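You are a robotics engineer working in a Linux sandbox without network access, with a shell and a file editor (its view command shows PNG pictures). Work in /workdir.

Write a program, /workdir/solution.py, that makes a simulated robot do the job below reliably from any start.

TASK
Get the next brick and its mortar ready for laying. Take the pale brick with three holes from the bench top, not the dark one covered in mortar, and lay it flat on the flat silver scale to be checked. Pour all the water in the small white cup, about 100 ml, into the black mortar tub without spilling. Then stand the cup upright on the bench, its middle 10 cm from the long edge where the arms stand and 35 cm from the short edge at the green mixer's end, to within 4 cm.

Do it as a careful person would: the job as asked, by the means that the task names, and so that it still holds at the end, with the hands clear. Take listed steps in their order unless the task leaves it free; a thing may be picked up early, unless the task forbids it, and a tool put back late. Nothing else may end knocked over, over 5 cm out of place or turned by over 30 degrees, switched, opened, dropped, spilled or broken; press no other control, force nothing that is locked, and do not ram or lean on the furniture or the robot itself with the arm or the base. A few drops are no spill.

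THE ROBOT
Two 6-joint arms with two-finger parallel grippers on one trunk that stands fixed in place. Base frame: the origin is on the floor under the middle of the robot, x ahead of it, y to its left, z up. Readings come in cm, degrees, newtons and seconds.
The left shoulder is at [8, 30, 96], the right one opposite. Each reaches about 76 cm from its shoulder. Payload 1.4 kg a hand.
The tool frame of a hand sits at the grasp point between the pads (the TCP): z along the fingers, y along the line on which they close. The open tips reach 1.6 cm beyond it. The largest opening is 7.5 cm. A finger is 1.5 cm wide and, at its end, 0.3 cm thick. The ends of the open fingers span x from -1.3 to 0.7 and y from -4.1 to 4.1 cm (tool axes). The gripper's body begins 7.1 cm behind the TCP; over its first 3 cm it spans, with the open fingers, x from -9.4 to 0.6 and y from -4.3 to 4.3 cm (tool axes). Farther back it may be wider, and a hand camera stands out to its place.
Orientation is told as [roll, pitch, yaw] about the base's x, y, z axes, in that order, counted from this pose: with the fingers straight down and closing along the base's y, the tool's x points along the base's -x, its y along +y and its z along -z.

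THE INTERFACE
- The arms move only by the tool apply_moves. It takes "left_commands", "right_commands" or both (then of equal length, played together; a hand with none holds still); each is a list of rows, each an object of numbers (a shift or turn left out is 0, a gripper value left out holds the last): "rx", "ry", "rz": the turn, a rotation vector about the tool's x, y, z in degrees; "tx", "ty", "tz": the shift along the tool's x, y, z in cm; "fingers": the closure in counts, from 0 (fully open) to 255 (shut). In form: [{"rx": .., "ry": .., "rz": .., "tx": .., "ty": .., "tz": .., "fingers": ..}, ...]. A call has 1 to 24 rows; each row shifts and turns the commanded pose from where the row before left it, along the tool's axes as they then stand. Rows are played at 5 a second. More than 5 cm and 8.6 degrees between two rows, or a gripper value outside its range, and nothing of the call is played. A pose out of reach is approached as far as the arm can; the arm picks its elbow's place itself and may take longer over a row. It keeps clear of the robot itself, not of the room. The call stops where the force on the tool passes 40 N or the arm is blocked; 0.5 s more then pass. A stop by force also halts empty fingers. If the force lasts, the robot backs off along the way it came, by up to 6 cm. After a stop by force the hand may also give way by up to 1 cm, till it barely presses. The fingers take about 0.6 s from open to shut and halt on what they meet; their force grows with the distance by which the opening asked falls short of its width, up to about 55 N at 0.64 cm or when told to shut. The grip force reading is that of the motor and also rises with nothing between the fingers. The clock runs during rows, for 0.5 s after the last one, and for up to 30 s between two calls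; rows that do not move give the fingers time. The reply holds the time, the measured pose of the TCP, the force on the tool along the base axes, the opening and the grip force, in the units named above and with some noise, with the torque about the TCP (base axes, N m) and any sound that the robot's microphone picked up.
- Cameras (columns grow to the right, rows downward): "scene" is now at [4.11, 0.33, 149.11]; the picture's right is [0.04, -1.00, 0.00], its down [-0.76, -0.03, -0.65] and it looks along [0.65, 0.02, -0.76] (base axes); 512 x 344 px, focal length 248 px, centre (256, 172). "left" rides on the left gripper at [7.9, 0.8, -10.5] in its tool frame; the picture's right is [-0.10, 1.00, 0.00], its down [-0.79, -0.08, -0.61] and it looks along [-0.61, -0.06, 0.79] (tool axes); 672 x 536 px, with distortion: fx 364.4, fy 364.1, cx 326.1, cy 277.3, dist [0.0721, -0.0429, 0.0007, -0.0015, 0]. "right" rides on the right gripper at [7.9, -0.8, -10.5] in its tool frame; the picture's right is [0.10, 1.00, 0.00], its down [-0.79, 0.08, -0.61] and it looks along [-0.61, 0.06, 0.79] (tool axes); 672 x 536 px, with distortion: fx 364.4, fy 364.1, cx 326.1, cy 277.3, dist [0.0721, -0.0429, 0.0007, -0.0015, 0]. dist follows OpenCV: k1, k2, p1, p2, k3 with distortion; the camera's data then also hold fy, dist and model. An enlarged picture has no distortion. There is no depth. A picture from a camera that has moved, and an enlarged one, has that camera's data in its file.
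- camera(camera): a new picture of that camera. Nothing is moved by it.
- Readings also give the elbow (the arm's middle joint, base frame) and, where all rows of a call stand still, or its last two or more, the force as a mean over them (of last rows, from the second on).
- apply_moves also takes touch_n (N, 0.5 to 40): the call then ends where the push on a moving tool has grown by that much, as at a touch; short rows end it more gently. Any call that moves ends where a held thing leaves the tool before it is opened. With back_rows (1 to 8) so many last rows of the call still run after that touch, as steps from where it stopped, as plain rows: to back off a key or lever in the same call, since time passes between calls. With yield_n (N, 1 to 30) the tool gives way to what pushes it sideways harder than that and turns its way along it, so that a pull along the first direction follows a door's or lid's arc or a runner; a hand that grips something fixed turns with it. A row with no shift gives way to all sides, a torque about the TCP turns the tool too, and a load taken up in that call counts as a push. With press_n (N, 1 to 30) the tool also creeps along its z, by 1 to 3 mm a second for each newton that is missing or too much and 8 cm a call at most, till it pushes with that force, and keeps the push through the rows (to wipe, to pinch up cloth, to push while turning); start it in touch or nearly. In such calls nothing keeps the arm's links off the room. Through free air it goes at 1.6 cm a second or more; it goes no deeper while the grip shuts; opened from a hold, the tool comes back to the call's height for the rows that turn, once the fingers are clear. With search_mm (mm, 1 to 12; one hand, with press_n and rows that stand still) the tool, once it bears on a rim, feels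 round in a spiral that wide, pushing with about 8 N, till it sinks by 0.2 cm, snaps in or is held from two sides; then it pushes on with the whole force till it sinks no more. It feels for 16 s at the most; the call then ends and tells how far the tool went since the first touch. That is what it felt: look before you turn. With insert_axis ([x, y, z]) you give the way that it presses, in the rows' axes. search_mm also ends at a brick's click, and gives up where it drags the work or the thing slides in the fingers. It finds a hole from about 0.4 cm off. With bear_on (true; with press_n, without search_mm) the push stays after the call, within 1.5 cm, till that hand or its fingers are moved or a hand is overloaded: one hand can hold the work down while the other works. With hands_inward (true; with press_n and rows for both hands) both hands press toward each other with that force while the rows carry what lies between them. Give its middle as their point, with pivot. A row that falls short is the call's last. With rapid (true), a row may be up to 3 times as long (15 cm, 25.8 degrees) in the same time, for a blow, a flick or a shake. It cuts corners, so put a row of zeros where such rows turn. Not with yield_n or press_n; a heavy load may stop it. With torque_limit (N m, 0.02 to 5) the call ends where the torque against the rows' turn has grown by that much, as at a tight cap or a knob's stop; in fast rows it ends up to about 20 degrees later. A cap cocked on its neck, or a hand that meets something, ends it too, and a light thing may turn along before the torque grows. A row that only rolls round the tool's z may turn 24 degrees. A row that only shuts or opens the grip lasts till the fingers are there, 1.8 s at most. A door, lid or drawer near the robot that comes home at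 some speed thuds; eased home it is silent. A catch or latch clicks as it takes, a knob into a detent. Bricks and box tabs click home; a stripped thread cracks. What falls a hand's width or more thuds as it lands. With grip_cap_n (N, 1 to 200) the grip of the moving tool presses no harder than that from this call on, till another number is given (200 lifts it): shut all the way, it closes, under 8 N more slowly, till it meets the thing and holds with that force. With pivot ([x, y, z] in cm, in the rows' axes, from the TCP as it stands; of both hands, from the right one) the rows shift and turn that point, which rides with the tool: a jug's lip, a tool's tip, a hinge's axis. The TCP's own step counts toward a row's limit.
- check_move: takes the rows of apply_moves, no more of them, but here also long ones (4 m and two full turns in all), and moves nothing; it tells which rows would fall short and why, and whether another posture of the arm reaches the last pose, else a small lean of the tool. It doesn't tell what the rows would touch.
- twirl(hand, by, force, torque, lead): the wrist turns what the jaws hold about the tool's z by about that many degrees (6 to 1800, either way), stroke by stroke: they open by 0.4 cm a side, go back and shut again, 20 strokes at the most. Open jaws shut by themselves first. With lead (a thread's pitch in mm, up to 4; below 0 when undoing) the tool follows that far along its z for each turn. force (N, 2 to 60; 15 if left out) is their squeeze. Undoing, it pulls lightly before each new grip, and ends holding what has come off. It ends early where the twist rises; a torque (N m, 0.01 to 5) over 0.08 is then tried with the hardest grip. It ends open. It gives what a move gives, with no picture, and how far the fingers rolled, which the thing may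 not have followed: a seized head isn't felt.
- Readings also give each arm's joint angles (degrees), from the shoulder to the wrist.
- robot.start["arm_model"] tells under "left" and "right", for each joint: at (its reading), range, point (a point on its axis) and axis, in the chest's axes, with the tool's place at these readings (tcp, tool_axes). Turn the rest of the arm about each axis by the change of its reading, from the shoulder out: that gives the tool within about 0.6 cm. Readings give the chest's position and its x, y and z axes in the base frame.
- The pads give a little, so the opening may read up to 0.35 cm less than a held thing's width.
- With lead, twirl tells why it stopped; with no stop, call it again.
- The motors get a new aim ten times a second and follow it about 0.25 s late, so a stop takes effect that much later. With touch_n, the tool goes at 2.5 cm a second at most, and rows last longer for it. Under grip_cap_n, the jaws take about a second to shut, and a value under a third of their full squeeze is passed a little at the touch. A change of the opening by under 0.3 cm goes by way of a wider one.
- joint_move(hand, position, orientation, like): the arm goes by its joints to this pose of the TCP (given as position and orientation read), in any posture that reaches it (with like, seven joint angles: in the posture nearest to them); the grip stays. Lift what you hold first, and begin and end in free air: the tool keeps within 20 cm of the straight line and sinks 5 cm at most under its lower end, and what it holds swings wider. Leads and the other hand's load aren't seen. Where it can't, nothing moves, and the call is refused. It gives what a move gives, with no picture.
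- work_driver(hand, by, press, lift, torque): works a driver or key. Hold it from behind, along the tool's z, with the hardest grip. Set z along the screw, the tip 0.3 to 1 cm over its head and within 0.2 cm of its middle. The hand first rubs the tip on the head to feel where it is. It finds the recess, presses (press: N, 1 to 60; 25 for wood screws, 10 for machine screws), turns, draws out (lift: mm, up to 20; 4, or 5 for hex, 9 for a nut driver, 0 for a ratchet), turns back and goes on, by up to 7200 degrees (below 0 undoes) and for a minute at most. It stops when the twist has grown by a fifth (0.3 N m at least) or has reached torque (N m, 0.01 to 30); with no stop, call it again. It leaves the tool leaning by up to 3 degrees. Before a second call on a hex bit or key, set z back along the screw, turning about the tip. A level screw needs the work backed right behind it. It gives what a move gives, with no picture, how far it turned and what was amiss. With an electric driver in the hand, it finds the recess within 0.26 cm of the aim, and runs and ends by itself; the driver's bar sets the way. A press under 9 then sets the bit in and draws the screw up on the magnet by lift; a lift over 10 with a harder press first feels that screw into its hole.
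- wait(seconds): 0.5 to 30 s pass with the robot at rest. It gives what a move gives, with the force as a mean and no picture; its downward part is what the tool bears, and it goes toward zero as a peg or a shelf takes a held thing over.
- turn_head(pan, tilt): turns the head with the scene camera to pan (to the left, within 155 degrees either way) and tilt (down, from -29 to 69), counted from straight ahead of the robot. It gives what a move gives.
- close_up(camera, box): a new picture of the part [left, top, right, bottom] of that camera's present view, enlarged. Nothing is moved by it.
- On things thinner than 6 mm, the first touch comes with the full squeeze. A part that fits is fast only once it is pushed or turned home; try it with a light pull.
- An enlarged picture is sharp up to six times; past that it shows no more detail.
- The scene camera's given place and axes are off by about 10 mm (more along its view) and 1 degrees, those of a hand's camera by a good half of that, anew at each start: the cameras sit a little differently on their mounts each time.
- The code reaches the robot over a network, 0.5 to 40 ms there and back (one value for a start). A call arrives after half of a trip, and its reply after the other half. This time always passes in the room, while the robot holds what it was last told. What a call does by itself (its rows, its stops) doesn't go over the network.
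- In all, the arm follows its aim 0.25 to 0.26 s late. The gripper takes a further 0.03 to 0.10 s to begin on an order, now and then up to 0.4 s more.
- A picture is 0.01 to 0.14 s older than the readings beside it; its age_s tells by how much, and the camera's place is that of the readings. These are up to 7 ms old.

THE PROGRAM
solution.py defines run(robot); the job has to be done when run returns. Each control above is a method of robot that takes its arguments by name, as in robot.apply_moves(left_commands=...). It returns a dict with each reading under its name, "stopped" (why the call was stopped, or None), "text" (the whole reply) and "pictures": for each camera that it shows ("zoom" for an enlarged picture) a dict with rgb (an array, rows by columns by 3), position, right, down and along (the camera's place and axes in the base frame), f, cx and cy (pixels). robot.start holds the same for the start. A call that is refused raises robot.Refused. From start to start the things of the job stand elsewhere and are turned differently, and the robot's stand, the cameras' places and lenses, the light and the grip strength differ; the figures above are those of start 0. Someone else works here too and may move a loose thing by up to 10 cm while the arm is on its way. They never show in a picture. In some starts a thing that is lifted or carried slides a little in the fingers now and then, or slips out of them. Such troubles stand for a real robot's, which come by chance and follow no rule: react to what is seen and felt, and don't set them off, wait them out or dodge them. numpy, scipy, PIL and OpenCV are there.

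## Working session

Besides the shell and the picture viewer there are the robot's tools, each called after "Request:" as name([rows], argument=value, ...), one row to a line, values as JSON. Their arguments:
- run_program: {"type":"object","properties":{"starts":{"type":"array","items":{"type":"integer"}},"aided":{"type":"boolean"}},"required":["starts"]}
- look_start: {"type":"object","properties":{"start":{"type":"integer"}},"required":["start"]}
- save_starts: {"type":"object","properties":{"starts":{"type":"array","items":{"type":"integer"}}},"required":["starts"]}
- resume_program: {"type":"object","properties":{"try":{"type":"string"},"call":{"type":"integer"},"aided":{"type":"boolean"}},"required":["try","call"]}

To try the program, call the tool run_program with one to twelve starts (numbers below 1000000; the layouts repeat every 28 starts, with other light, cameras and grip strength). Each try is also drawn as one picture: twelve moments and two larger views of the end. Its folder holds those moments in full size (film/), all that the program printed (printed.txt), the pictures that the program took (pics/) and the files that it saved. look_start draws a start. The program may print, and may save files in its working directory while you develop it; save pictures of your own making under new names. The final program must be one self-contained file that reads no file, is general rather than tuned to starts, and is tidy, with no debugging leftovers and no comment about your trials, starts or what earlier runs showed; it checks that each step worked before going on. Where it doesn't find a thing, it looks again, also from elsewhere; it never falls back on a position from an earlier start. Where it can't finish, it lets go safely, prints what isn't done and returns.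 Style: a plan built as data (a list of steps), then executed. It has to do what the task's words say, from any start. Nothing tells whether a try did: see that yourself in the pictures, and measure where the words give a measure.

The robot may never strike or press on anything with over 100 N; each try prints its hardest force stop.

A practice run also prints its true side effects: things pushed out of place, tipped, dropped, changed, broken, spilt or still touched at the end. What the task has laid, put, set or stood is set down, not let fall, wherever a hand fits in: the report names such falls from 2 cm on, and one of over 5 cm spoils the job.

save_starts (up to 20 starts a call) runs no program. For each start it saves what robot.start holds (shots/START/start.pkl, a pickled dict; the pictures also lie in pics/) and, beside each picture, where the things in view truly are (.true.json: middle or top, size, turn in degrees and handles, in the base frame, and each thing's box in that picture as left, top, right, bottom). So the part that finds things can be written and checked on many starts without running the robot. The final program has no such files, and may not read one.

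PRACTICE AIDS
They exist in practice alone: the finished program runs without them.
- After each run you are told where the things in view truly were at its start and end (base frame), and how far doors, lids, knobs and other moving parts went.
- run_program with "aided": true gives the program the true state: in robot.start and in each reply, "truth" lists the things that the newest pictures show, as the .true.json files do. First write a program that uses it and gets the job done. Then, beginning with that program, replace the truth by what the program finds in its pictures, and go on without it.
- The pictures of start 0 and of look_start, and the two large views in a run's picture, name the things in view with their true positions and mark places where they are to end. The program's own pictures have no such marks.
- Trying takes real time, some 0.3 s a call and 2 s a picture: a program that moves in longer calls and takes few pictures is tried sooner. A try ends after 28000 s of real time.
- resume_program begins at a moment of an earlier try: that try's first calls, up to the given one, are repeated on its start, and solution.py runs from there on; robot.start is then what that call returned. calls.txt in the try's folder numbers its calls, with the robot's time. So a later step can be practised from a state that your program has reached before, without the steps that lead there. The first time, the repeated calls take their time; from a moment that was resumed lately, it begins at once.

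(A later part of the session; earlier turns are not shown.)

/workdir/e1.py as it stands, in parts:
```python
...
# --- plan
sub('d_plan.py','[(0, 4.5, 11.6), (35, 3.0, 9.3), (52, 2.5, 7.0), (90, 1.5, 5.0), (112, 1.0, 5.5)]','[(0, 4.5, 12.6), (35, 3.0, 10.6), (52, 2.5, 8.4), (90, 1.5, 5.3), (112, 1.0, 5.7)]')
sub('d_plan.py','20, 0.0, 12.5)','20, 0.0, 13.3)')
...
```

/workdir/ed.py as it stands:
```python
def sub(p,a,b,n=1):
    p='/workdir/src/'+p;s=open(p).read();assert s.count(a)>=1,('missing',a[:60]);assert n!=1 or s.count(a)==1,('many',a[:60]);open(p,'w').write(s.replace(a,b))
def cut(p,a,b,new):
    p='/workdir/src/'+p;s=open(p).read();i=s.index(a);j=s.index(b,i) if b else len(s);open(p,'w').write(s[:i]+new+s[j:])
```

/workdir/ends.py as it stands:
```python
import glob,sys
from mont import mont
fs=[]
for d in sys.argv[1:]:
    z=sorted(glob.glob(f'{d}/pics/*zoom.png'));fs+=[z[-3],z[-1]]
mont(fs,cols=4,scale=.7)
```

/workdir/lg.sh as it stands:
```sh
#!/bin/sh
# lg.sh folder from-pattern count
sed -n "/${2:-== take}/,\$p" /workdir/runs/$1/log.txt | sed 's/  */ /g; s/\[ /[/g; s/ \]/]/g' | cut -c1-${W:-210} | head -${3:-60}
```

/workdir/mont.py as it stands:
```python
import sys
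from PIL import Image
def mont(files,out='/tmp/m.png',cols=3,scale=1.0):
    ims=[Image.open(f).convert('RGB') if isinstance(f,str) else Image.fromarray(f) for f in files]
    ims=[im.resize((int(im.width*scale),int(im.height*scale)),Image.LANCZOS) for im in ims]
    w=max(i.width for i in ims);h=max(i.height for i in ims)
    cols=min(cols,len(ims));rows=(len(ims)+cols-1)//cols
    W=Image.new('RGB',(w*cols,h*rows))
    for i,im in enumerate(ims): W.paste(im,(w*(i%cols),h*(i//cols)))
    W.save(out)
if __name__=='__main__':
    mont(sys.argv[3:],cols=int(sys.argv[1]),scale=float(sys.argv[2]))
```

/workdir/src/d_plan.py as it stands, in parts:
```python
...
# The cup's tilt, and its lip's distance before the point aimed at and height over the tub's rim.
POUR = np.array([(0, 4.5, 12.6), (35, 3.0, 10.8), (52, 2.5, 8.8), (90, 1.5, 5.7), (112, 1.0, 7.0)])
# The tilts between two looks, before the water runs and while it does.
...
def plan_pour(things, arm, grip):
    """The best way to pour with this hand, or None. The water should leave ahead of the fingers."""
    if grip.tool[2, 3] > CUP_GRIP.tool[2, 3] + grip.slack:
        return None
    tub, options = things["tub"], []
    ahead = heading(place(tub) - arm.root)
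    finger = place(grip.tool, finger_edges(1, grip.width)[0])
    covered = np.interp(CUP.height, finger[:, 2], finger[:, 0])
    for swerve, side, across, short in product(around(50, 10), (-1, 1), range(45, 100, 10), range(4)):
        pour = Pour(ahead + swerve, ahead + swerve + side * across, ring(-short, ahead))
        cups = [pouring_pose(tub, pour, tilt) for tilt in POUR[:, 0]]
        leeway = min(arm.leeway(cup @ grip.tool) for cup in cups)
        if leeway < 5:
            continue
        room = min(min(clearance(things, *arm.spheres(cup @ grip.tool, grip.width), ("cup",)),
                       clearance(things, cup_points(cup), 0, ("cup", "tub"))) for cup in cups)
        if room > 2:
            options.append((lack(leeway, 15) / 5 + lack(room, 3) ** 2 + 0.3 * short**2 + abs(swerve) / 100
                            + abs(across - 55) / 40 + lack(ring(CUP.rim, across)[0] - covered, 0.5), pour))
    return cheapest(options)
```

View /tmp/m.png

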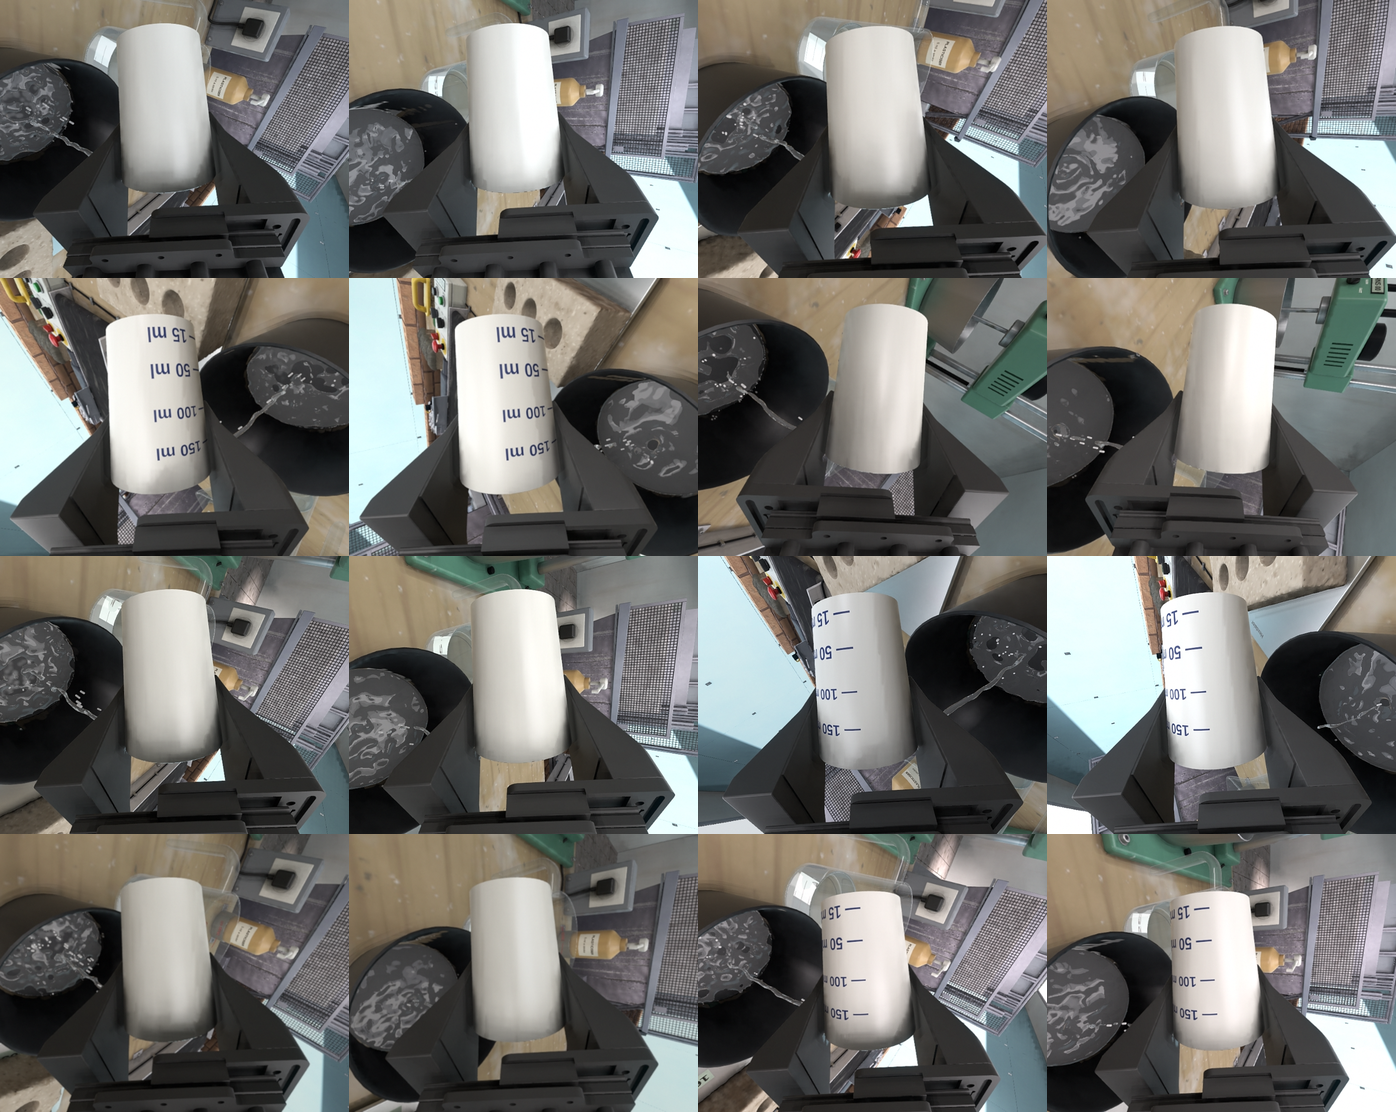

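```bash
cd /workdir && cat t24.py | head -20; ./build.sh; python3 t24.py > /tmp/a.txt; python3 - <<'E'
from ed import *
sub('d_plan.py','(35, 3.0, 10.8), (52, 2.5, 8.8), (90, 1.5, 5.7)','(35, 2.3, 10.8), (52, 1.5, 8.8), (90, 1.0, 5.7)')
E
./build.sh; python3 t24.py > /tmp/b.txt; paste /tmp/a.txt /tmp/b.txt | cut -c1-200 | head -30
```

```text
from t5 import *
from multiprocessing import Pool
def one(c):
    th=world(6);x,y=c;th['corner']=level_pose((37.5,y+45,88));th['tub']=level_pose((x,y,88));th['scale']=level_pose((56,y-20,88));th['brick']=level_pose((56,y-20,89.7),90)
    out=''
    for g in (CUP_GRIP,CUP_GRIP._replace(tool=hand_pose((.4,0,5.95),0,58.5))):
        best=None
        for a in arms:
            w=plan_pour(th,a,g)
            if w:
                cups=[pouring_pose(th['tub'],w,t) for t in POUR[:,0]]
                best=best or '%s%2.0f/%.1f'%(a.side[0],min(a.leeway(c@g.tool) for c in cups),min(min(clearance(th,*a.spheres(c@g.tool,6.1),('cup',)),clearance(th,cup_points(c),0,('cup','tub'))) for c in cups))
        out+=(best or '  --   ')+' '
    return out
if __name__=='__main__':
    ys=(-12,-4,0,4,12,20)
    for x in (50,55,60,63,65):
        print(x,'| '.join(Pool().map(one,[(x,y) for y in ys])))
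50 l14/3.6 l13/3.2 | l19/4.4 l16/3.9 | l19/4.4 l17/3.9 | l18/4.4 l17/3.9 | l17/4.4 l16/3.9 | l16/4.4 l15/3.9 	50 l12/3.6 l12/3.2 | l18/4.4 l15/3.9 | l19/4.4 l17/3.9 | l18/4.4 l17/3.9 | l17/4.4 l16/3.9
55 r18/4.4 r17/3.9 | l14/3.6 l13/3.2 | l16/4.5 l14/3.2 | l19/4.4 l16/3.9 | l18/4.4 l17/3.9 | l18/4.4 l16/3.9 	55 r18/4.4 r17/3.9 | l13/3.6 l13/3.2 | l15/4.5 l14/3.2 | l18/4.4 l15/3.9 | l18/4.4 l17/3.9
60 r15/3.8 r15/3.9 | l 9/3.8 r13/3.2 | l10/2.9 l 9/3.2 | l14/3.5 l12/3.2 | l15/3.2 l15/3.3 | l19/4.4 l17/3.9 	60 r14/3.6 r14/3.2 | l 8/3.8 r12/3.2 | l13/3.6 l 7/3.2 | l14/3.6 l11/3.2 | l14/3.6 l14/3.2
63 r14/3.1 r13/2.4 | r10/3.0 r 9/3.2 | r 6/3.3   --    | l 7/3.7 l 9/2.5 | l14/2.6 l13/3.0 | l15/3.5 l13/2.5 	63 r14/3.1 r12/2.4 | r 9/3.0 r 8/3.2 |   --      --    | l 7/3.7 l 8/2.6 | l14/2.6 l13/3.0
65 r14/2.2 r 6/2.8 | r 6/2.1   --    |   --      --    |   --      --    | l 7/2.2 l 6/2.8 | l14/2.3 l13/2.5 	65 r13/2.2 r 6/2.8 |   --      --    |   --      --    |   --      --    | l 7/2.1 l 6/2.8
```

```bash
cd /workdir && python3 - <<'E'
from ed import *
sub('d_plan.py','range(45, 100, 10), range(4))','range(45, 100, 10), range(5))')
E
./build.sh; python3 t24.py | tail -3
```

```text
60 r14/3.6 r14/3.2 | l 8/3.8 l 7/3.5 | l13/3.6 l 7/3.2 | l14/3.6 l11/3.2 | l14/3.6 l14/3.2 | l19/4.4 l17/3.9 
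63 r14/3.1 r12/2.4 | r 9/3.0 r 8/3.2 | l10/2.9   --    | l 7/3.7 l 8/2.6 | l14/2.6 l13/3.0 | l14/3.0 l13/2.5 
65 r13/2.2 r 6/2.8 | r 9/2.9   --    |   --      --    | l 7/3.7   --    | l 7/2.1 l 6/2.8 | l14/2.1 l13/2.5 
```

Request:
run_program(starts=[220,221,222,223,224,225,226,227,228,229,230,231])

```text
start 220: the program ran to its end; ended at 203 s after 142 calls; force stops 0; side effects: none; picture: runs/052_start220/film.png
truly, at the start (base frame, cm): chipped brick middle [49.9, -48.1, 90.8], turned -180.0 degrees; kitchen scale middle [48.8, -30.0, 88.9], turned -87.0 degrees; dosing cup middle [39.7, 1.2, 92.3], turned -141.0 degrees; mortar tub middle [55.0, -5.3, 92.8], turned -90.0 degrees; bench front strip top [45.5, -33.0, 88.0], turned -90.0 degrees; gauging trowel middle [43.0, -85.5, 90.8], turned -90.0 degrees; kitchen scale tare button middle [40.4, -36.9, 89.9], slid to -0.0 (shut 0.0, open 0.2); top tool chest drawer middle [50.2, 6.5, 64.6], slid to 0.0 (shut 0.0, open 37.5); belt start button middle [65.4, -65.6, 94.3], slid to -0.0 (shut 0.0, open 0.4); belt stop button middle [65.4, -72.2, 94.3], slid to -0.0 (shut 0.0, open 0.4); mixing bowl middle [74.0, 36.0, 96.5], turned -90.0 degrees; mixer paddle middle [74.0, 36.0, 97.7], turned to -0.0 degrees (shut 0.0, open 360.0)
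truly, at the end (base frame, cm): chipped brick middle [49.0, -29.7, 92.6], turned 152.0 degrees; kitchen scale middle [48.8, -30.0, 88.9], turned -87.0 degrees; dosing cup middle [42.6, 15.0, 92.3], turned -124.0 degrees; mortar tub middle [55.0, -5.3, 92.8], turned -90.0 degrees; gauging trowel middle [43.0, -85.5, 90.8], turned -90.0 degrees; kitchen scale tare button middle [40.4, -36.9, 89.9], slid to -0.0 (shut 0.0, open 0.2); belt start button middle [65.4, -65.6, 94.3], slid to -0.0 (shut 0.0, open 0.4)
truly, parts that move: kitchen scale tare button slides from 0 (shut) to 2 (open) mm: -0 at the start, -0 to -0 on the way, -0 at the end; top tool chest drawer slides from 0 (shut) to 375 (open) mm: 0 at the start, 0 to 0 on the way, 0 at the end; belt start button slides from 0 (shut) to 4 (open) mm: -0 at the start, -0 to -0 on the way, -0 at the end; belt stop button slides from 0 (shut) to 4 (open) mm: -0 at the start, -0 to -0 on the way, -0 at the end; mixer paddle turns from 0 (shut) to 360 (open) degrees: -0 at the start, -0 to -0 on the way, -0 at the end; mixer switch turns from -60 (shut) to 60 (open) degrees: -60 at the start, -60 to -60 on the way, -60 at the end; belt direction switch turns from -35 (shut) to 35 (open) degrees: -35 at the start, -35 to -35 on the way, -35 at the end; belt speed switch turns from -35 (shut) to 35 (open) degrees: -35 at the start, -35 to -35 on the way, -35 at the end
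All done.

start 221: the program ran to its end; ended at 199 s after 136 calls; force stops 0; side effects: none; picture: runs/052_start221/film.png
truly, at the start (base frame, cm): chipped brick middle [45.9, -37.6, 90.8], turned -16.0 degrees; kitchen scale middle [44.5, -15.1, 88.9], turned 83.0 degrees; dosing cup middle [37.4, 10.1, 92.3], turned -34.0 degrees; mortar tub middle [55.0, 8.0, 92.8], turned -90.0 degrees; bench front strip top [45.5, -13.0, 88.0], turned -90.0 degrees; gauging trowel middle [43.0, -65.5, 90.8], turned -90.0 degrees; measuring jug middle [68.0, 16.1, 95.2], turned 90.0 degrees; top tool chest drawer middle [50.2, 26.5, 64.6], slid to 0.0 (shut 0.0, open 37.5)
truly, at the end (base frame, cm): chipped brick middle [45.2, -15.4, 92.6], turned -17.0 degrees; kitchen scale middle [44.5, -15.1, 88.9], turned 83.0 degrees; dosing cup middle [42.8, 33.8, 92.3], turned 6.0 degrees; mortar tub middle [55.0, 8.0, 92.8], turned -90.0 degrees; gauging trowel middle [43.0, -65.5, 90.8], turned -90.0 degrees; wire brush middle [61.5, -71.0, 90.0], turned -90.0 degrees; belt stop button middle [65.4, -52.2, 94.3], slid to -0.0 (shut 0.0, open 0.4)
truly, parts that move: top tool chest drawer slides from 0 (shut) to 375 (open) mm: 0 at the start, 0 to 0 on the way, 0 at the end; belt stop button slides from 0 (shut) to 4 (open) mm: -0 at the start, -0 to -0 on the way, -0 at the end; belt start button slides from 0 (shut) to 4 (open) mm: -0 at the start, -0 to -0 on the way, -0 at the end; belt direction switch turns from -35 (shut) to 35 (open) degrees: -35 at the start, -35 to -35 on the way, -35 at the end; belt speed switch turns from -35 (shut) to 35 (open) degrees: -35 at the start, -35 to -35 on the way, -35 at the end; kitchen scale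 tare button slides from 0 (shut) to 2 (open) mm: -0 at the start, -0 to -0 on the way, -0 at the end; emergency stop slides from 0 (shut) to 7 (open) mm: 0 at the start, 0 to 0 on the way, 0 at the end; feed power switch turns from 0 (shut) to 90 (open) degrees: 90 at the start, 90 to 90 on the way, 90 at the end
All done.

start 222: the program ran to its end; ended at 205 s after 135 calls; force stops 0; side effects: none; picture: runs/052_start222/film.png
truly, at the start (base frame, cm): chipped brick middle [49.6, -25.1, 90.8], turned -70.0 degrees; kitchen scale middle [51.0, -1.3, 88.9], turned -90.0 degrees; dosing cup middle [39.7, 17.9, 92.3], turned -177.0 degrees; mortar tub middle [55.0, 18.7, 92.8], turned -90.0 degrees; bench front strip top [45.5, -23.0, 88.0], turned -90.0 degrees; top tool chest drawer middle [50.2, 16.5, 64.6], slid to 0.0 (shut 0.0, open 37.5); measuring jug middle [68.0, 26.8, 95.2], turned 90.0 degrees; second tool chest drawer middle [50.2, 16.5, 51.0], slid to 0.0 (shut 0.0, open 37.5)
truly, at the end (base frame, cm): chipped brick middle [48.4, -1.2, 92.6], turned -50.0 degrees; kitchen scale middle [51.0, -1.3, 88.9], turned -90.0 degrees; dosing cup middle [43.1, 24.7, 92.3], turned -143.0 degrees; mortar tub middle [55.0, 18.7, 92.8], turned -90.0 degrees; bench front strip top [45.5, -23.0, 88.0], turned -90.0 degrees; gauging trowel middle [43.0, -75.5, 90.8], turned -90.0 degrees; belt stop button middle [65.4, -62.2, 94.3], slid to -0.0 (shut 0.0, open 0.4)
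truly, parts that move: top tool chest drawer slides from 0 (shut) to 375 (open) mm: 0 at the start, 0 to 0 on the way, 0 at the end; second tool chest drawer slides from 0 (shut) to 375 (open) mm: 0 at the start, 0 to 0 on the way, 0 at the end; mixer switch turns from -60 (shut) to 60 (open) degrees: -60 at the start, -60 to -60 on the way, -60 at the end; belt start button slides from 0 (shut) to 4 (open) mm: -0 at the start, -0 to -0 on the way, -0 at the end; belt stop button slides from 0 (shut) to 4 (open) mm: -0 at the start, -0 to -0 on the way, -0 at the end; kitchen scale tare button slides from 0 (shut) to 2 (open) mm: -0 at the start, -0 to -0 on the way, -0 at the end; belt direction switch turns from -35 (shut) to 35 (open) degrees: -35 at the start, -35 to -35 on the way, -35 at the end; mixer paddle turns from 0 (shut) to 360 (open) degrees: -0 at the start, -0 to -0 on the way, -0 at the end
lay the pale brick flat on the scale: the brick is no longer where it was seen
All done.

start 223: the program ran to its end; ended at 195 s after 135 calls; force stops 0; side effects: none; picture: runs/052_start223/film.png
truly, at the start (base frame, cm): chipped brick middle [41.9, -43.8, 90.8], turned -32.0 degrees; kitchen scale middle [51.0, -17.2, 88.9], turned -90.0 degrees; dosing cup middle [39.3, 3.7, 92.3], turned -13.0 degrees; mortar tub middle [55.0, 2.8, 92.8], turned -90.0 degrees; bench front strip top [45.5, -28.0, 88.0], turned -90.0 degrees; gauging trowel middle [43.0, -80.5, 90.8], turned -90.0 degrees; top tool chest drawer middle [50.2, 11.5, 64.6], slid to 0.0 (shut 0.0, open 37.5); kitchen scale tare button middle [42.3, -23.7, 89.9], slid to -0.0 (shut 0.0, open 0.2); belt start button middle [65.4, -60.6, 94.3], slid to -0.0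 (shut 0.0, open 0.4); belt stop button middle [65.4, -67.2, 94.3], slid to -0.0 (shut 0.0, open 0.4); measuring jug middle [68.0, 10.8, 95.2], turned 90.0 degrees; belt direction switch middle [71.7, -60.6, 94.4], turned to -35.0 degrees (shut -35.0, open 35.0); belt speed switch middle [71.7, -67.2, 94.4], turned to -35.0 degrees (shut -35.0, open 35.0)
truly, at the end (base frame, cm): chipped brick middle [50.7, -16.8, 92.6], turned -20.0 degrees; kitchen scale middle [51.0, -17.2, 88.9], turned -90.0 degrees; dosing cup middle [42.7, 19.5, 92.3], turned 9.0 degrees; mortar tub middle [55.0, 2.8, 92.8], turned -90.0 degrees; bench front strip top [45.5, -28.0, 88.0], turned -90.0 degrees; gauging trowel middle [43.0, -80.5, 90.8], turned -90.0 degrees
truly, parts that move: top tool chest drawer slides from 0 (shut) to 375 (open) mm: 0 at the start, 0 to 0 on the way, 0 at the end; kitchen scale tare button slides from 0 (shut) to 2 (open) mm: -0 at the start, -0 to -0 on the way, -0 at the end; belt start button slides from 0 (shut) to 4 (open) mm: -0 at the start, -0 to -0 on the way, -0 at the end; belt stop button slides from 0 (shut) to 4 (open) mm: -0 at the start, -0 to -0 on the way, -0 at the end; belt direction switch turns from -35 (shut) to 35 (open) degrees: -35 at the start, -35 to -35 on the way, -35 at the end; belt speed switch turns from -35 (shut) to 35 (open) degrees: -35 at the start, -35 to -35 on the way, -35 at the end; mixer switch turns from -60 (shut) to 60 (open) degrees: -60 at the start, -60 to -60 on the way, -60 at the end; emergency stop slides from 0 (shut) to 7 (open) mm: 0 at the start, 0 to 0 on the way, 0 at the end
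All done.

start 224: the program ran to its end; ended at 194 s after 130 calls; force stops 0; side effects: none; picture: runs/052_start224/film.png
truly, at the start (base frame, cm): chipped brick middle [58.9, -31.5, 90.8], turned 114.0 degrees; kitchen scale middle [56.0, -7.4, 88.9], turned -90.0 degrees; dosing cup middle [43.6, 12.2, 92.3], turned -92.0 degrees; mortar tub middle [60.0, 12.6, 92.8], turned -90.0 degrees; bench front strip top [50.5, -28.0, 88.0], turned -90.0 degrees; kitchen scale tare button middle [47.3, -13.9, 89.9], slid to -0.0 (shut 0.0, open 0.2); top tool chest drawer middle [55.2, 11.5, 64.6], slid to 0.0 (shut 0.0, open 37.5); measuring jug middle [73.0, 20.6, 95.2], turned 90.0 degrees
truly, at the end (base frame, cm): chipped brick middle [55.2, -7.4, 92.6], turned 141.0 degrees; kitchen scale middle [56.0, -7.4, 88.9], turned -90.0 degrees; dosing cup middle [47.9, 19.6, 92.3], turned -82.0 degrees; mortar tub middle [60.0, 12.6, 92.8], turned -90.0 degrees; bench front strip top [50.5, -28.0, 88.0], turned -90.0 degrees; gauging trowel middle [48.0, -80.5, 90.8], turned -90.0 degrees
truly, parts that move: kitchen scale tare button slides from 0 (shut) to 2 (open) mm: -0 at the start, -0 to -0 on the way, -0 at the end; top tool chest drawer slides from 0 (shut) to 375 (open) mm: 0 at the start, 0 to 0 on the way, 0 at the end; mixer switch turns from -60 (shut) to 60 (open) degrees: -60 at the start, -60 to -60 on the way, -60 at the end; belt start button slides from 0 (shut) to 4 (open) mm: -0 at the start, -0 to -0 on the way, -0 at the end; belt direction switch turns from -35 (shut) to 35 (open) degrees: -35 at the start, -35 to -35 on the way, -35 at the end; belt stop button slides from 0 (shut) to 4 (open) mm: -0 at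 the start, -0 to -0 on the way, -0 at the end; emergency stop slides from 0 (shut) to 7 (open) mm: 0 at the start, 0 to 0 on the way, 0 at the end; belt speed switch turns from -35 (shut) to 35 (open) degrees: -35 at the start, -35 to -35 on the way, -35 at the end
All done.

start 225: the program ran to its end; ended at 216 s after 146 calls; force stops 0; side effects: none; picture: runs/052_start225/film.png
truly, at the start (base frame, cm): chipped brick middle [48.1, -49.0, 90.8], turned 99.0 degrees; kitchen scale middle [51.0, -18.2, 88.9], turned -90.0 degrees; dosing cup middle [36.6, 9.1, 92.3], turned 44.0 degrees; mortar tub middle [55.0, 1.8, 92.8], turned -90.0 degrees; bench front strip top [45.5, -28.0, 88.0], turned -90.0 degrees; gauging trowel middle [43.0, -80.5, 90.8], turned -90.0 degrees; top tool chest drawer middle [50.2, 11.5, 64.6], slid to 0.0 (shut 0.0, open 37.5); belt start button middle [65.4, -60.6, 94.3], slid to -0.0 (shut 0.0, open 0.4); belt stop button middle [65.4, -67.2, 94.3], slid to -0.0 (shut 0.0, open 0.4); belt direction switch middle [71.7, -60.6, 94.4], turned to -35.0 degrees (shut -35.0, open 35.0); measuring jug middle [68.0, 9.8, 95.2], turned 90.0 degrees; belt speed switch middle [71.7, -67.2, 94.4], turned to -35.0 degrees (shut -35.0, open 35.0)
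truly, at the end (base frame, cm): chipped brick middle [51.4, -18.6, 92.6], turned 91.0 degrees; kitchen scale middle [51.0, -18.2, 88.9], turned -90.0 degrees; dosing cup middle [42.2, 19.5, 92.3], turned 104.0 degrees; mortar tub middle [55.0, 1.8, 92.8], turned -90.0 degrees; bench front strip top [45.5, -28.0, 88.0], turned -90.0 degrees; gauging trowel middle [43.0, -80.5, 90.8], turned -90.0 degrees; kitchen scale tare button middle [42.3, -24.7, 89.9], slid to -0.0 (shut 0.0, open 0.2); belt start button middle [65.4, -60.6, 94.3], slid to -0.0 (shut 0.0, open 0.4); belt stop button middle [65.4, -67.2, 94.3], slid to -0.0 (shut 0.0, open 0.4)
truly, parts that move: top tool chest drawer slides from 0 (shut) to 375 (open) mm: 0 at the start, 0 to 0 on the way, 0 at the end; belt start button slides from 0 (shut) to 4 (open) mm: -0 at the start, -0 to -0 on the way, -0 at the end; belt stop button slides from 0 (shut) to 4 (open) mm: -0 at the start, -0 to -0 on the way, -0 at the end; belt direction switch turns from -35 (shut) to 35 (open) degrees: -35 at the start, -35 to -35 on the way, -35 at the end; belt speed switch turns from -35 (shut) to 35 (open) degrees: -35 at the start, -35 to -35 on the way, -35 at the end; mixer switch turns from -60 (shut) to 60 (open) degrees: -60 at the start, -60 to -60 on the way, -60 at the end; kitchen scale tare button slides from 0 (shut) to 2 (open) mm: -0 at the start, -0 to -0 on the way, -0 at the end; emergency stop slides from 0 (shut) to 7 (open) mm: 0 at the start, 0 to 0 on the way, 0 at the end
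lay the pale brick flat on the scale: the brick is no longer before the hand
All done.

start 226: the program ran to its end; ended at 208 s after 141 calls; force stops 0; side effects: none; picture: runs/052_start226/film.png
truly, at the start (base frame, cm): chipped brick middle [46.2, -54.2, 90.8], turned 72.0 degrees; kitchen scale middle [56.0, -30.4, 88.9], turned -90.0 degrees; dosing cup middle [42.5, -9.5, 92.3], turned -38.0 degrees; mortar tub middle [60.0, -10.4, 92.8], turned -90.0 degrees; bench front strip top [50.5, -33.0, 88.0], turned -90.0 degrees; gauging trowel middle [48.0, -85.5, 90.8], turned -90.0 degrees; top tool chest drawer middle [55.2, 6.5, 64.6], slid to 0.0 (shut 0.0, open 37.5)
truly, at the end (base frame, cm): chipped brick middle [56.3, -30.5, 92.6], turned 89.0 degrees; kitchen scale middle [56.0, -30.4, 88.9], turned -90.0 degrees; dosing cup middle [47.7, 15.3, 92.3], turned -21.0 degrees; mortar tub middle [60.0, -10.4, 92.8], turned -90.0 degrees; bench front strip top [50.5, -33.0, 88.0], turned -90.0 degrees; gauging trowel middle [48.0, -85.5, 90.8], turned -90.0 degrees; kitchen scale tare button middle [47.3, -36.9, 89.9], slid to -0.0 (shut 0.0, open 0.2)
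truly, parts that move: top tool chest drawer slides from 0 (shut) to 375 (open) mm: 0 at the start, 0 to 0 on the way, 0 at the end; mixer switch turns from -60 (shut) to 60 (open) degrees: -60 at the start, -60 to -60 on the way, -60 at the end; kitchen scale tare button slides from 0 (shut) to 2 (open) mm: -0 at the start, -0 to -0 on the way, -0 at the end; belt start button slides from 0 (shut) to 4 (open) mm: -0 at the start, -0 to -0 on the way, -0 at the end; belt stop button slides from 0 (shut) to 4 (open) mm: -0 at the start, -0 to -0 on the way, -0 at the end; belt direction switch turns from -35 (shut) to 35 (open) degrees: -35 at the start, -35 to -35 on the way, -35 at the end; belt speed switch turns from -35 (shut) to 35 (open) degrees: -35 at the start, -35 to -35 on the way, -35 at the end; emergency stop slides from 0 (shut) to 7 (open) mm: 0 at the start, 0 to 0 on the way, 0 at the end
All done.

start 227: the program ran to its end; ended at 262 s after 176 calls; force stops 0; side effects: none; picture: runs/052_start227/film.png
truly, at the start (base frame, cm): chipped brick middle [52.4, -35.2, 90.8], turned 49.0 degrees; kitchen scale middle [56.0, -13.6, 88.9], turned -90.0 degrees; dosing cup middle [40.4, 8.4, 92.3], turned -89.0 degrees; mortar tub middle [60.0, 6.4, 92.8], turned -90.0 degrees; bench front strip top [50.5, -33.0, 88.0], turned -90.0 degrees; belt start button middle [70.4, -65.6, 94.3], slid to -0.0 (shut 0.0, open 0.4); top tool chest drawer middle [55.2, 6.5, 64.6], slid to 0.0 (shut 0.0, open 37.5); belt stop button middle [70.4, -72.2, 94.3], slid to -0.0 (shut 0.0, open 0.4)
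truly, at the end (base frame, cm): chipped brick middle [56.0, -14.2, 92.6], turned 90.0 degrees; kitchen scale middle [56.0, -13.6, 88.9], turned -90.0 degrees; dosing cup middle [47.6, 14.9, 92.3], turned -71.0 degrees; mortar tub middle [60.0, 6.4, 92.8], turned -90.0 degrees; bench front strip top [50.5, -33.0, 88.0], turned -90.0 degrees; gauging trowel middle [48.0, -85.5, 90.8], turned -90.0 degrees
truly, parts that move: belt start button slides from 0 (shut) to 4 (open) mm: -0 at the start, -0 to -0 on the way, -0 at the end; top tool chest drawer slides from 0 (shut) to 375 (open) mm: 0 at the start, 0 to 0 on the way, 0 at the end; belt stop button slides from 0 (shut) to 4 (open) mm: -0 at the start, -0 to -0 on the way, -0 at the end; mixer switch turns from -60 (shut) to 60 (open) degrees: -60 at the start, -60 to -60 on the way, -60 at the end; kitchen scale tare button slides from 0 (shut) to 2 (open) mm: -0 at the start, -0 to -0 on the way, -0 at the end; belt direction switch turns from -35 (shut) to 35 (open) degrees: -35 at the start, -35 to -35 on the way, -35 at the end; belt speed switch turns from -35 (shut) to 35 (open) degrees: -35 at the start, -35 to -35 on the way, -35 at the end; emergency stop slides from 0 (shut) to 7 (open) mm: 0 at the start, 0 to 0 on the way, 0 at the end
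pour the cup's water into the mortar tub: the cup has slid too far in the fingers
All done.

start 228: the program ran to its end; ended at 199 s after 132 calls; force stops 0; side effects: none; picture: runs/052_start228/film.png
truly, at the start (base frame, cm): chipped brick middle [56.0, -41.0, 90.8], turned 123.0 degrees; kitchen scale middle [56.0, -15.2, 88.9], turned -90.0 degrees; dosing cup middle [45.5, 12.7, 92.3], turned 94.0 degrees; mortar tub middle [60.0, 4.8, 92.8], turned -90.0 degrees; bench front strip top [50.5, -28.0, 88.0], turned -90.0 degrees; gauging trowel middle [48.0, -80.5, 90.8], turned -90.0 degrees; top tool chest drawer middle [55.2, 11.5, 64.6], slid to 0.0 (shut 0.0, open 37.5)
truly, at the end (base frame, cm): chipped brick middle [55.2, -15.2, 92.6], turned 150.0 degrees; kitchen scale middle [56.0, -15.2, 88.9], turned -90.0 degrees; dosing cup middle [47.2, 19.8, 92.3], turned 105.0 degrees; mortar tub middle [60.0, 4.8, 92.8], turned -90.0 degrees; bench front strip top [50.5, -28.0, 88.0], turned -90.0 degrees; gauging trowel middle [48.0, -80.5, 90.8], turned -90.0 degrees
truly, parts that move: top tool chest drawer slides from 0 (shut) to 375 (open) mm: 0 at the start, 0 to 0 on the way, 0 at the end; mixer switch turns from -60 (shut) to 60 (open) degrees: -60 at the start, -60 to -60 on the way, -60 at the end; kitchen scale tare button slides from 0 (shut) to 2 (open) mm: -0 at the start, -0 to -0 on the way, -0 at the end; belt direction switch turns from -35 (shut) to 35 (open) degrees: -35 at the start, -35 to -35 on the way, -35 at the end; belt speed switch turns from -35 (shut) to 35 (open) degrees: -35 at the start, -35 to -35 on the way, -35 at the end; emergency stop slides from 0 (shut) to 7 (open) mm: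 0 at the start, 0 to 0 on the way, 0 at the end; feed power switch turns from 0 (shut) to 90 (open) degrees: 90 at the start, 90 to 90 on the way, 90 at the end; second tool chest drawer slides from 0 (shut) to 375 (open) mm: 0 at the start, 0 to 0 on the way, 0 at the end
All done.

start 229: the program ran to its end; ended at 191 s after 132 calls; force stops 0; side effects: none; picture: runs/052_start229/film.png
truly, at the start (base frame, cm): chipped brick middle [45.7, -30.3, 90.8], turned -87.0 degrees; kitchen scale middle [46.9, -8.6, 88.9], turned 87.0 degrees; dosing cup middle [41.1, 8.0, 92.3], turned 88.0 degrees; mortar tub middle [55.0, 11.5, 92.8], turned -90.0 degrees; bench front strip top [45.5, -28.0, 88.0], turned -90.0 degrees; top tool chest drawer middle [50.2, 11.5, 64.6], slid to 0.0 (shut 0.0, open 37.5); kitchen scale tare button middle [55.9, -2.6, 89.9], slid to -0.0 (shut 0.0, open 0.2); measuring jug middle [68.0, 19.5, 95.2], turned 90.0 degrees
truly, at the end (base frame, cm): chipped brick middle [46.5, -8.3, 92.6], turned -83.0 degrees; kitchen scale middle [46.9, -8.6, 88.9], turned 87.0 degrees; dosing cup middle [42.8, 19.2, 92.3], turned 109.0 degrees; mortar tub middle [55.0, 11.5, 92.8], turned -90.0 degrees; bench front strip top [45.5, -28.0, 88.0], turned -90.0 degrees; gauging trowel middle [43.0, -80.5, 90.8], turned -90.0 degrees
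truly, parts that move: top tool chest drawer slides from 0 (shut) to 375 (open) mm: 0 at the start, 0 to 0 on the way, 0 at the end; kitchen scale tare button slides from 0 (shut) to 2 (open) mm: -0 at the start, -0 to -0 on the way, -0 at the end; mixer switch turns from -60 (shut) to 60 (open) degrees: -60 at the start, -60 to -60 on the way, -60 at the end; mixer paddle turns from 0 (shut) to 360 (open) degrees: -0 at the start, -0 to -0 on the way, -0 at the end; belt start button slides from 0 (shut) to 4 (open) mm: -0 at the start, -0 to -0 on the way, -0 at the end; belt direction switch turns from -35 (shut) to 35 (open) degrees: -35 at the start, -35 to -35 on the way, -35 at the end; belt stop button slides from 0 (shut) to 4 (open) mm: -0 at the start, -0 to -0 on the way, -0 at the end; belt speed switch turns from -35 (shut) to 35 (open) degrees: -35 at the start, -35 to -35 on the way, -35 at the end
All done.

start 230: the program ran to its end; ended at 242 s after 162 calls; force stops 0; side effects: none; picture: runs/052_start230/film.png
truly, at the start (base frame, cm): chipped brick middle [51.4, -32.0, 90.8], turned 165.0 degrees; kitchen scale middle [56.0, -5.5, 88.9], turned -90.0 degrees; dosing cup middle [46.0, 19.1, 92.3], turned -132.0 degrees; mortar tub middle [60.0, 14.5, 92.8], turned -90.0 degrees; bench front strip top [50.5, -8.0, 88.0], turned -90.0 degrees; kitchen scale tare button middle [47.3, -12.0, 89.9], slid to -0.0 (shut 0.0, open 0.2); gauging trowel middle [48.0, -60.5, 90.8], turned -90.0 degrees; top tool chest drawer middle [55.2, 31.5, 64.6], slid to 0.0 (shut 0.0, open 37.5); measuring jug middle [73.0, 22.6, 95.2], turned 90.0 degrees; second tool chest drawer middle [55.2, 31.5, 51.0], slid to 0.0 (shut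 0.0, open 37.5)
truly, at the end (base frame, cm): chipped brick middle [54.5, -5.7, 92.6], turned 170.0 degrees; kitchen scale middle [56.0, -5.5, 88.9], turned -90.0 degrees; dosing cup middle [47.4, 39.9, 92.3], turned -96.0 degrees; mortar tub middle [60.0, 14.5, 92.8], turned -90.0 degrees; gauging trowel middle [48.0, -60.5, 90.8], turned -90.0 degrees
truly, parts that move: kitchen scale tare button slides from 0 (shut) to 2 (open) mm: -0 at the start, -0 to -0 on the way, -0 at the end; top tool chest drawer slides from 0 (shut) to 375 (open) mm: 0 at the start, 0 to 0 on the way, 0 at the end; second tool chest drawer slides from 0 (shut) to 375 (open) mm: 0 at the start, 0 to 0 on the way, 0 at the end; belt start button slides from 0 (shut) to 4 (open) mm: -0 at the start, -0 to -0 on the way, -0 at the end; belt direction switch turns from -35 (shut) to 35 (open) degrees: -35 at the start, -35 to -35 on the way, -35 at the end; belt speed switch turns from -35 (shut) to 35 (open) degrees: -35 at the start, -35 to -35 on the way, -35 at the end; emergency stop slides from 0 (shut) to 7 (open) mm: 0 at the start, 0 to 0 on the way, 0 at the end; feed power switch turns from 0 (shut) to 90 (open) degrees: 90 at the start, 90 to 90 on the way, 90 at the end
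lay the pale brick flat on the scale: the right arm stopped: stopped in row 14 (right hand): the held thing left the tool; the commanded pose is now the measured one
All done.

start 231: the program ran to its end; ended at 211 s after 146 calls; force stops 0; side effects: none; picture: runs/052_start231/film.png
truly, at the start (base frame, cm): chipped brick middle [56.5, -50.3, 90.8], turned 82.0 degrees; kitchen scale middle [56.0, -20.1, 88.9], turned -90.0 degrees; dosing cup middle [41.2, 1.3, 92.3], turned 94.0 degrees; mortar tub middle [56.2, 1.2, 92.8], turned -99.0 degrees; bench front strip top [50.5, -28.0, 88.0], turned -90.0 degrees; gauging trowel middle [48.0, -80.5, 90.8], turned -90.0 degrees; top tool chest drawer middle [55.2, 11.5, 64.6], slid to 0.0 (shut 0.0, open 37.5)
truly, at the end (base frame, cm): chipped brick middle [56.7, -20.4, 92.6], turned 89.0 degrees; kitchen scale middle [56.0, -20.1, 88.9], turned -90.0 degrees; dosing cup middle [48.5, 19.6, 92.3], turned 117.0 degrees; mortar tub middle [56.2, 1.2, 92.8], turned -99.0 degrees; bench front strip top [50.5, -28.0, 88.0], turned -90.0 degrees; gauging trowel middle [48.0, -80.5, 90.8], turned -90.0 degrees; kitchen scale tare button middle [47.3, -26.6, 89.9], slid to -0.0 (shut 0.0, open 0.2)
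truly, parts that move: top tool chest drawer slides from 0 (shut) to 375 (open) mm: 0 at the start, 0 to 0 on the way, 0 at the end; mixer switch turns from -60 (shut) to 60 (open) degrees: -60 at the start, -60 to -60 on the way, -60 at the end; kitchen scale tare button slides from 0 (shut) to 2 (open) mm: -0 at the start, -0 to -0 on the way, -0 at the end; belt start button slides from 0 (shut) to 4 (open) mm: -0 at the start, -0 to -0 on the way, -0 at the end; belt direction switch turns from -35 (shut) to 35 (open) degrees: -35 at the start, -35 to -35 on the way, -35 at the end; belt speed switch turns from -35 (shut) to 35 (open) degrees: -35 at the start, -35 to -35 on the way, -35 at the end; emergency stop slides from 0 (shut) to 7 (open) mm: 0 at the start, 0 to 0 on the way, 0 at the end; feed power switch turns from 0 (shut) to 90 (open) degrees: 90 at the start, 90 to 90 on the way, 90 at the end
All done.
```

```bash
cd /workdir; cat > sm.sh <<'E'
#!/bin/sh
for r in "$@"; do echo "--- $r"; W=${W:-150} ./lg.sh $r "== take" 3000 | grep -E "==|##|!!|glance (brick|cup)|SLID|False" | grep -v "== way"; done
E
chmod +x sm.sh; ./sm.sh 052_start222 052_start225 052_start227 052_start230; python3 ends.py runs/052_*
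```

```text
--- 052_start222
== take brick right w2.1 [2.65 0.17 5.1] lean 30.0 roll 0.0 [49.63 -25.15 88.] yaw 109.9 up [0. 0.]
## lay the pale brick flat on the scale: the brick is no longer where it was seen
== release False [48.33 -25.9 95.62] yaw 109.2 up [-0.2 -0.1]
 glance brick True [42.31 -25.13 88.] yaw 109.1 up [0. 0.]
== take brick right w2.1 [2.65 0.17 5.1] lean 30.0 roll 0.0 [42.31 -25.13 88.] yaw 109.1 up [0. 0.]
 SLID brick [2.68 0.14 5.59] lean 28.3 roll -0.2 t 75.7 at [42.52 -25.09 91.24] [45]
== put [48.64 -1.39 89.7] yaw 130.1 up [0. 0.]
== release True [49.06 -1.26 90.7] yaw 130.3 up [-1.3 -0.1]
 glance brick True [48.54 -1.25 89.7] yaw 130.0 up [0. 0.]
 glance cup True [39.84 17.87 88.] yaw 0.0 up [0. 0.]
== take cup left w6.1 [0. 0. 5.7] lean 60.0 roll 0.0 [39.84 17.87 88.] yaw -39.7 up [0. 0.]
 SLID cup [0.28 -0.01 5.59] lean 60.0 roll -0.3 t 132.8 at [39.89 17.76 87.9] 
== put [42.62 24.84 88.] yaw -8.0 up [0. 0.]
== release True [42.93 24.75 87.97] yaw -8.0 up [-1.1 0.1]
 glance cup True [43.21 24.6 88.] yaw 0.0 up [0. 0.]
 glance brick True [48.55 -1.25 89.7] yaw 129.9 up [0. 0.]
## All done.
--- 052_start225
== take brick right w2.1 [2.65 0.23 5.1] lean 26.0 roll 0.0 [48.05 -49.06 88.] yaw 99.1 up [0. 0.]
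## lay the pale brick flat on the scale: the brick is no longer before the hand
== release False [47.6 -49.07 90.77] yaw 99.0 up [-0.1 -0.1]
 glance brick True [55.48 -42.4 88.] yaw 95.6 up [0. 0.]
== take brick right w2.1 [2.65 0.2 5.1] lean 28.0 roll 0.0 [55.48 -42.4 88.] yaw 95.6 up [0. 0.]
 SLID brick [2.69 0.11 5.57] lean 28.7 roll -0.1 t 73.3 at [55.44 -42.27 87.96] [51]
== put [50.96 -18.29 89.7] yaw 90.0 up [0. 0.]
== release True [51.46 -18.28 90.36] yaw 89.9 up [-0.6 0.4]
 glance brick True [51.44 -18.7 89.7] yaw 90.9 up [0. 0.]
 glance cup True [36.61 9.01 88.] yaw 0.0 up [0. 0.]
== take cup left w6.1 [0. 0. 5.7] lean 60.0 roll 0.0 [36.61 9.01 88.] yaw -54.5 up [0. 0.]
 SLID cup [0.23 -0.04 5.47] lean 61.5 roll -0.3 t 137.5 at [36.68 8.92 87.94] 
== put [42.54 19.74 88.] yaw 4.3 up [0. 0.]
== release True [42.6 19.65 87.81] yaw 4.3 up [-0.4 0.4]
 glance cup True [42.17 19.37 88.] yaw 4.3 up [0. 0.]
 glance brick True [51.41 -18.7 89.7] yaw 91.0 up [0. 0.]
## All done.
--- 052_start227
== take brick right w2.1 [-2.65 0.17 5.1] lean 30.0 roll 0.0 [52.49 -35.13 88.] yaw 48.7 up [0. 0.]
== put [54.9 -13.53 89.7] yaw 90.0 up [0. 0.]
== release True [55.77 -12.83 90.54] yaw 90.2 up [-1.6 -1.3]
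 glance brick True [56.2 -14.14 89.7] yaw 90.1 up [0. 0.]
 glance cup True [40.54 8.48 88.] yaw 0.0 up [0. 0.]
== take cup left w6.1 [0. 0. 5.7] lean 60.0 roll 0.0 [40.54 8.48 88.] yaw -32.0 up [0. 0.]
 SLID cup [-0.28 -0.13 8.09] lean 59.2 roll -1.5 t 121.6 at [40.98 8.59 97.24] 
 SLID cup [0.24 -0.02 7.97] lean 55.1 roll -2.6 t 125.1 at [40.72 8.67 101.64] 
## pour the cup's water into the mortar tub: the cup has slid too far in the fingers
== put [40.67 8.42 87.92] yaw -33.6 up [0. 0.]
== release True [41.17 8.22 88.12] yaw -33.2 up [-2.2 1.5]
== release False [19.87 56.72 97.77] yaw 60.8 up [13.2 16.8]
 glance cup True [40.98 8.05 88.] yaw 0.0 up [0. 0.]
== take cup left w6.1 [0. 0. 5.7] lean 60.0 roll 0.0 [40.98 8.05 88.] yaw -32.1 up [0. 0.]
 SLID cup [0.48 -0.1 5.55] lean 56.1 roll -0.6 t 193.9 at [55.18 11.9 101.88] 
== put [47.66 14.92 88.] yaw -19.9 up [0. 0.]
== release True [47.97 14.77 88.19] yaw -19.5 up [-1.7 0.6]
 glance cup True [47.71 14.99 88.] yaw 0.0 up [0. 0.]
 glance brick True [56.2 -14.14 89.7] yaw 90.1 up [0. 0.]
## All done.
--- 052_start230
== take brick right w2.9 [0.11 3.06 5.1] lean 34.0 roll 0.0 [51.45 -32.02 88.] yaw 165.5 up [0. 0.]
!! the right arm stopped: stopped in row 14 (right hand): the held thing left the tool; the commanded pose is now the measured one
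## lay the pale brick flat on the scale: the right arm stopped: stopped in row 14 (right hand): the held thing left the tool; the commanded pose is no
== release False [56.23 -32. 98.08] yaw 164.2 up [-13.6 -0.2]
 glance brick True [50.57 -32.07 88.] yaw 165.6 up [0. 0.]
== take brick right w2.9 [0.11 3.06 5.1] lean 34.0 roll 0.0 [50.57 -32.07 88.] yaw 165.6 up [0. 0.]
== put [53.67 -5.57 89.7] yaw 170.0 up [0. 0.]
== release True [54.43 -5.18 90.46] yaw 169.8 up [-0.7 -0.5]
 glance brick True [54.6 -5.75 89.7] yaw -9.8 up [0. 0.]
 glance cup True [46.14 19.01 88.] yaw 0.0 up [0. 0.]
== take cup left w6.1 [0. 0. 5.7] lean 60.0 roll 0.0 [46.14 19.01 88.] yaw -15.3 up [0. 0.]
== put [47.64 39.72 88.] yaw 13.1 up [0. 0.]
== release True [47.85 39.8 87.93] yaw 13.4 up [-0.8 -0.3]
 glance cup True [47.56 39.87 88.] yaw 0.0 up [0. 0.]
 glance brick True [54.6 -5.76 89.7] yaw -9.8 up [0. 0.]
## All done.
```

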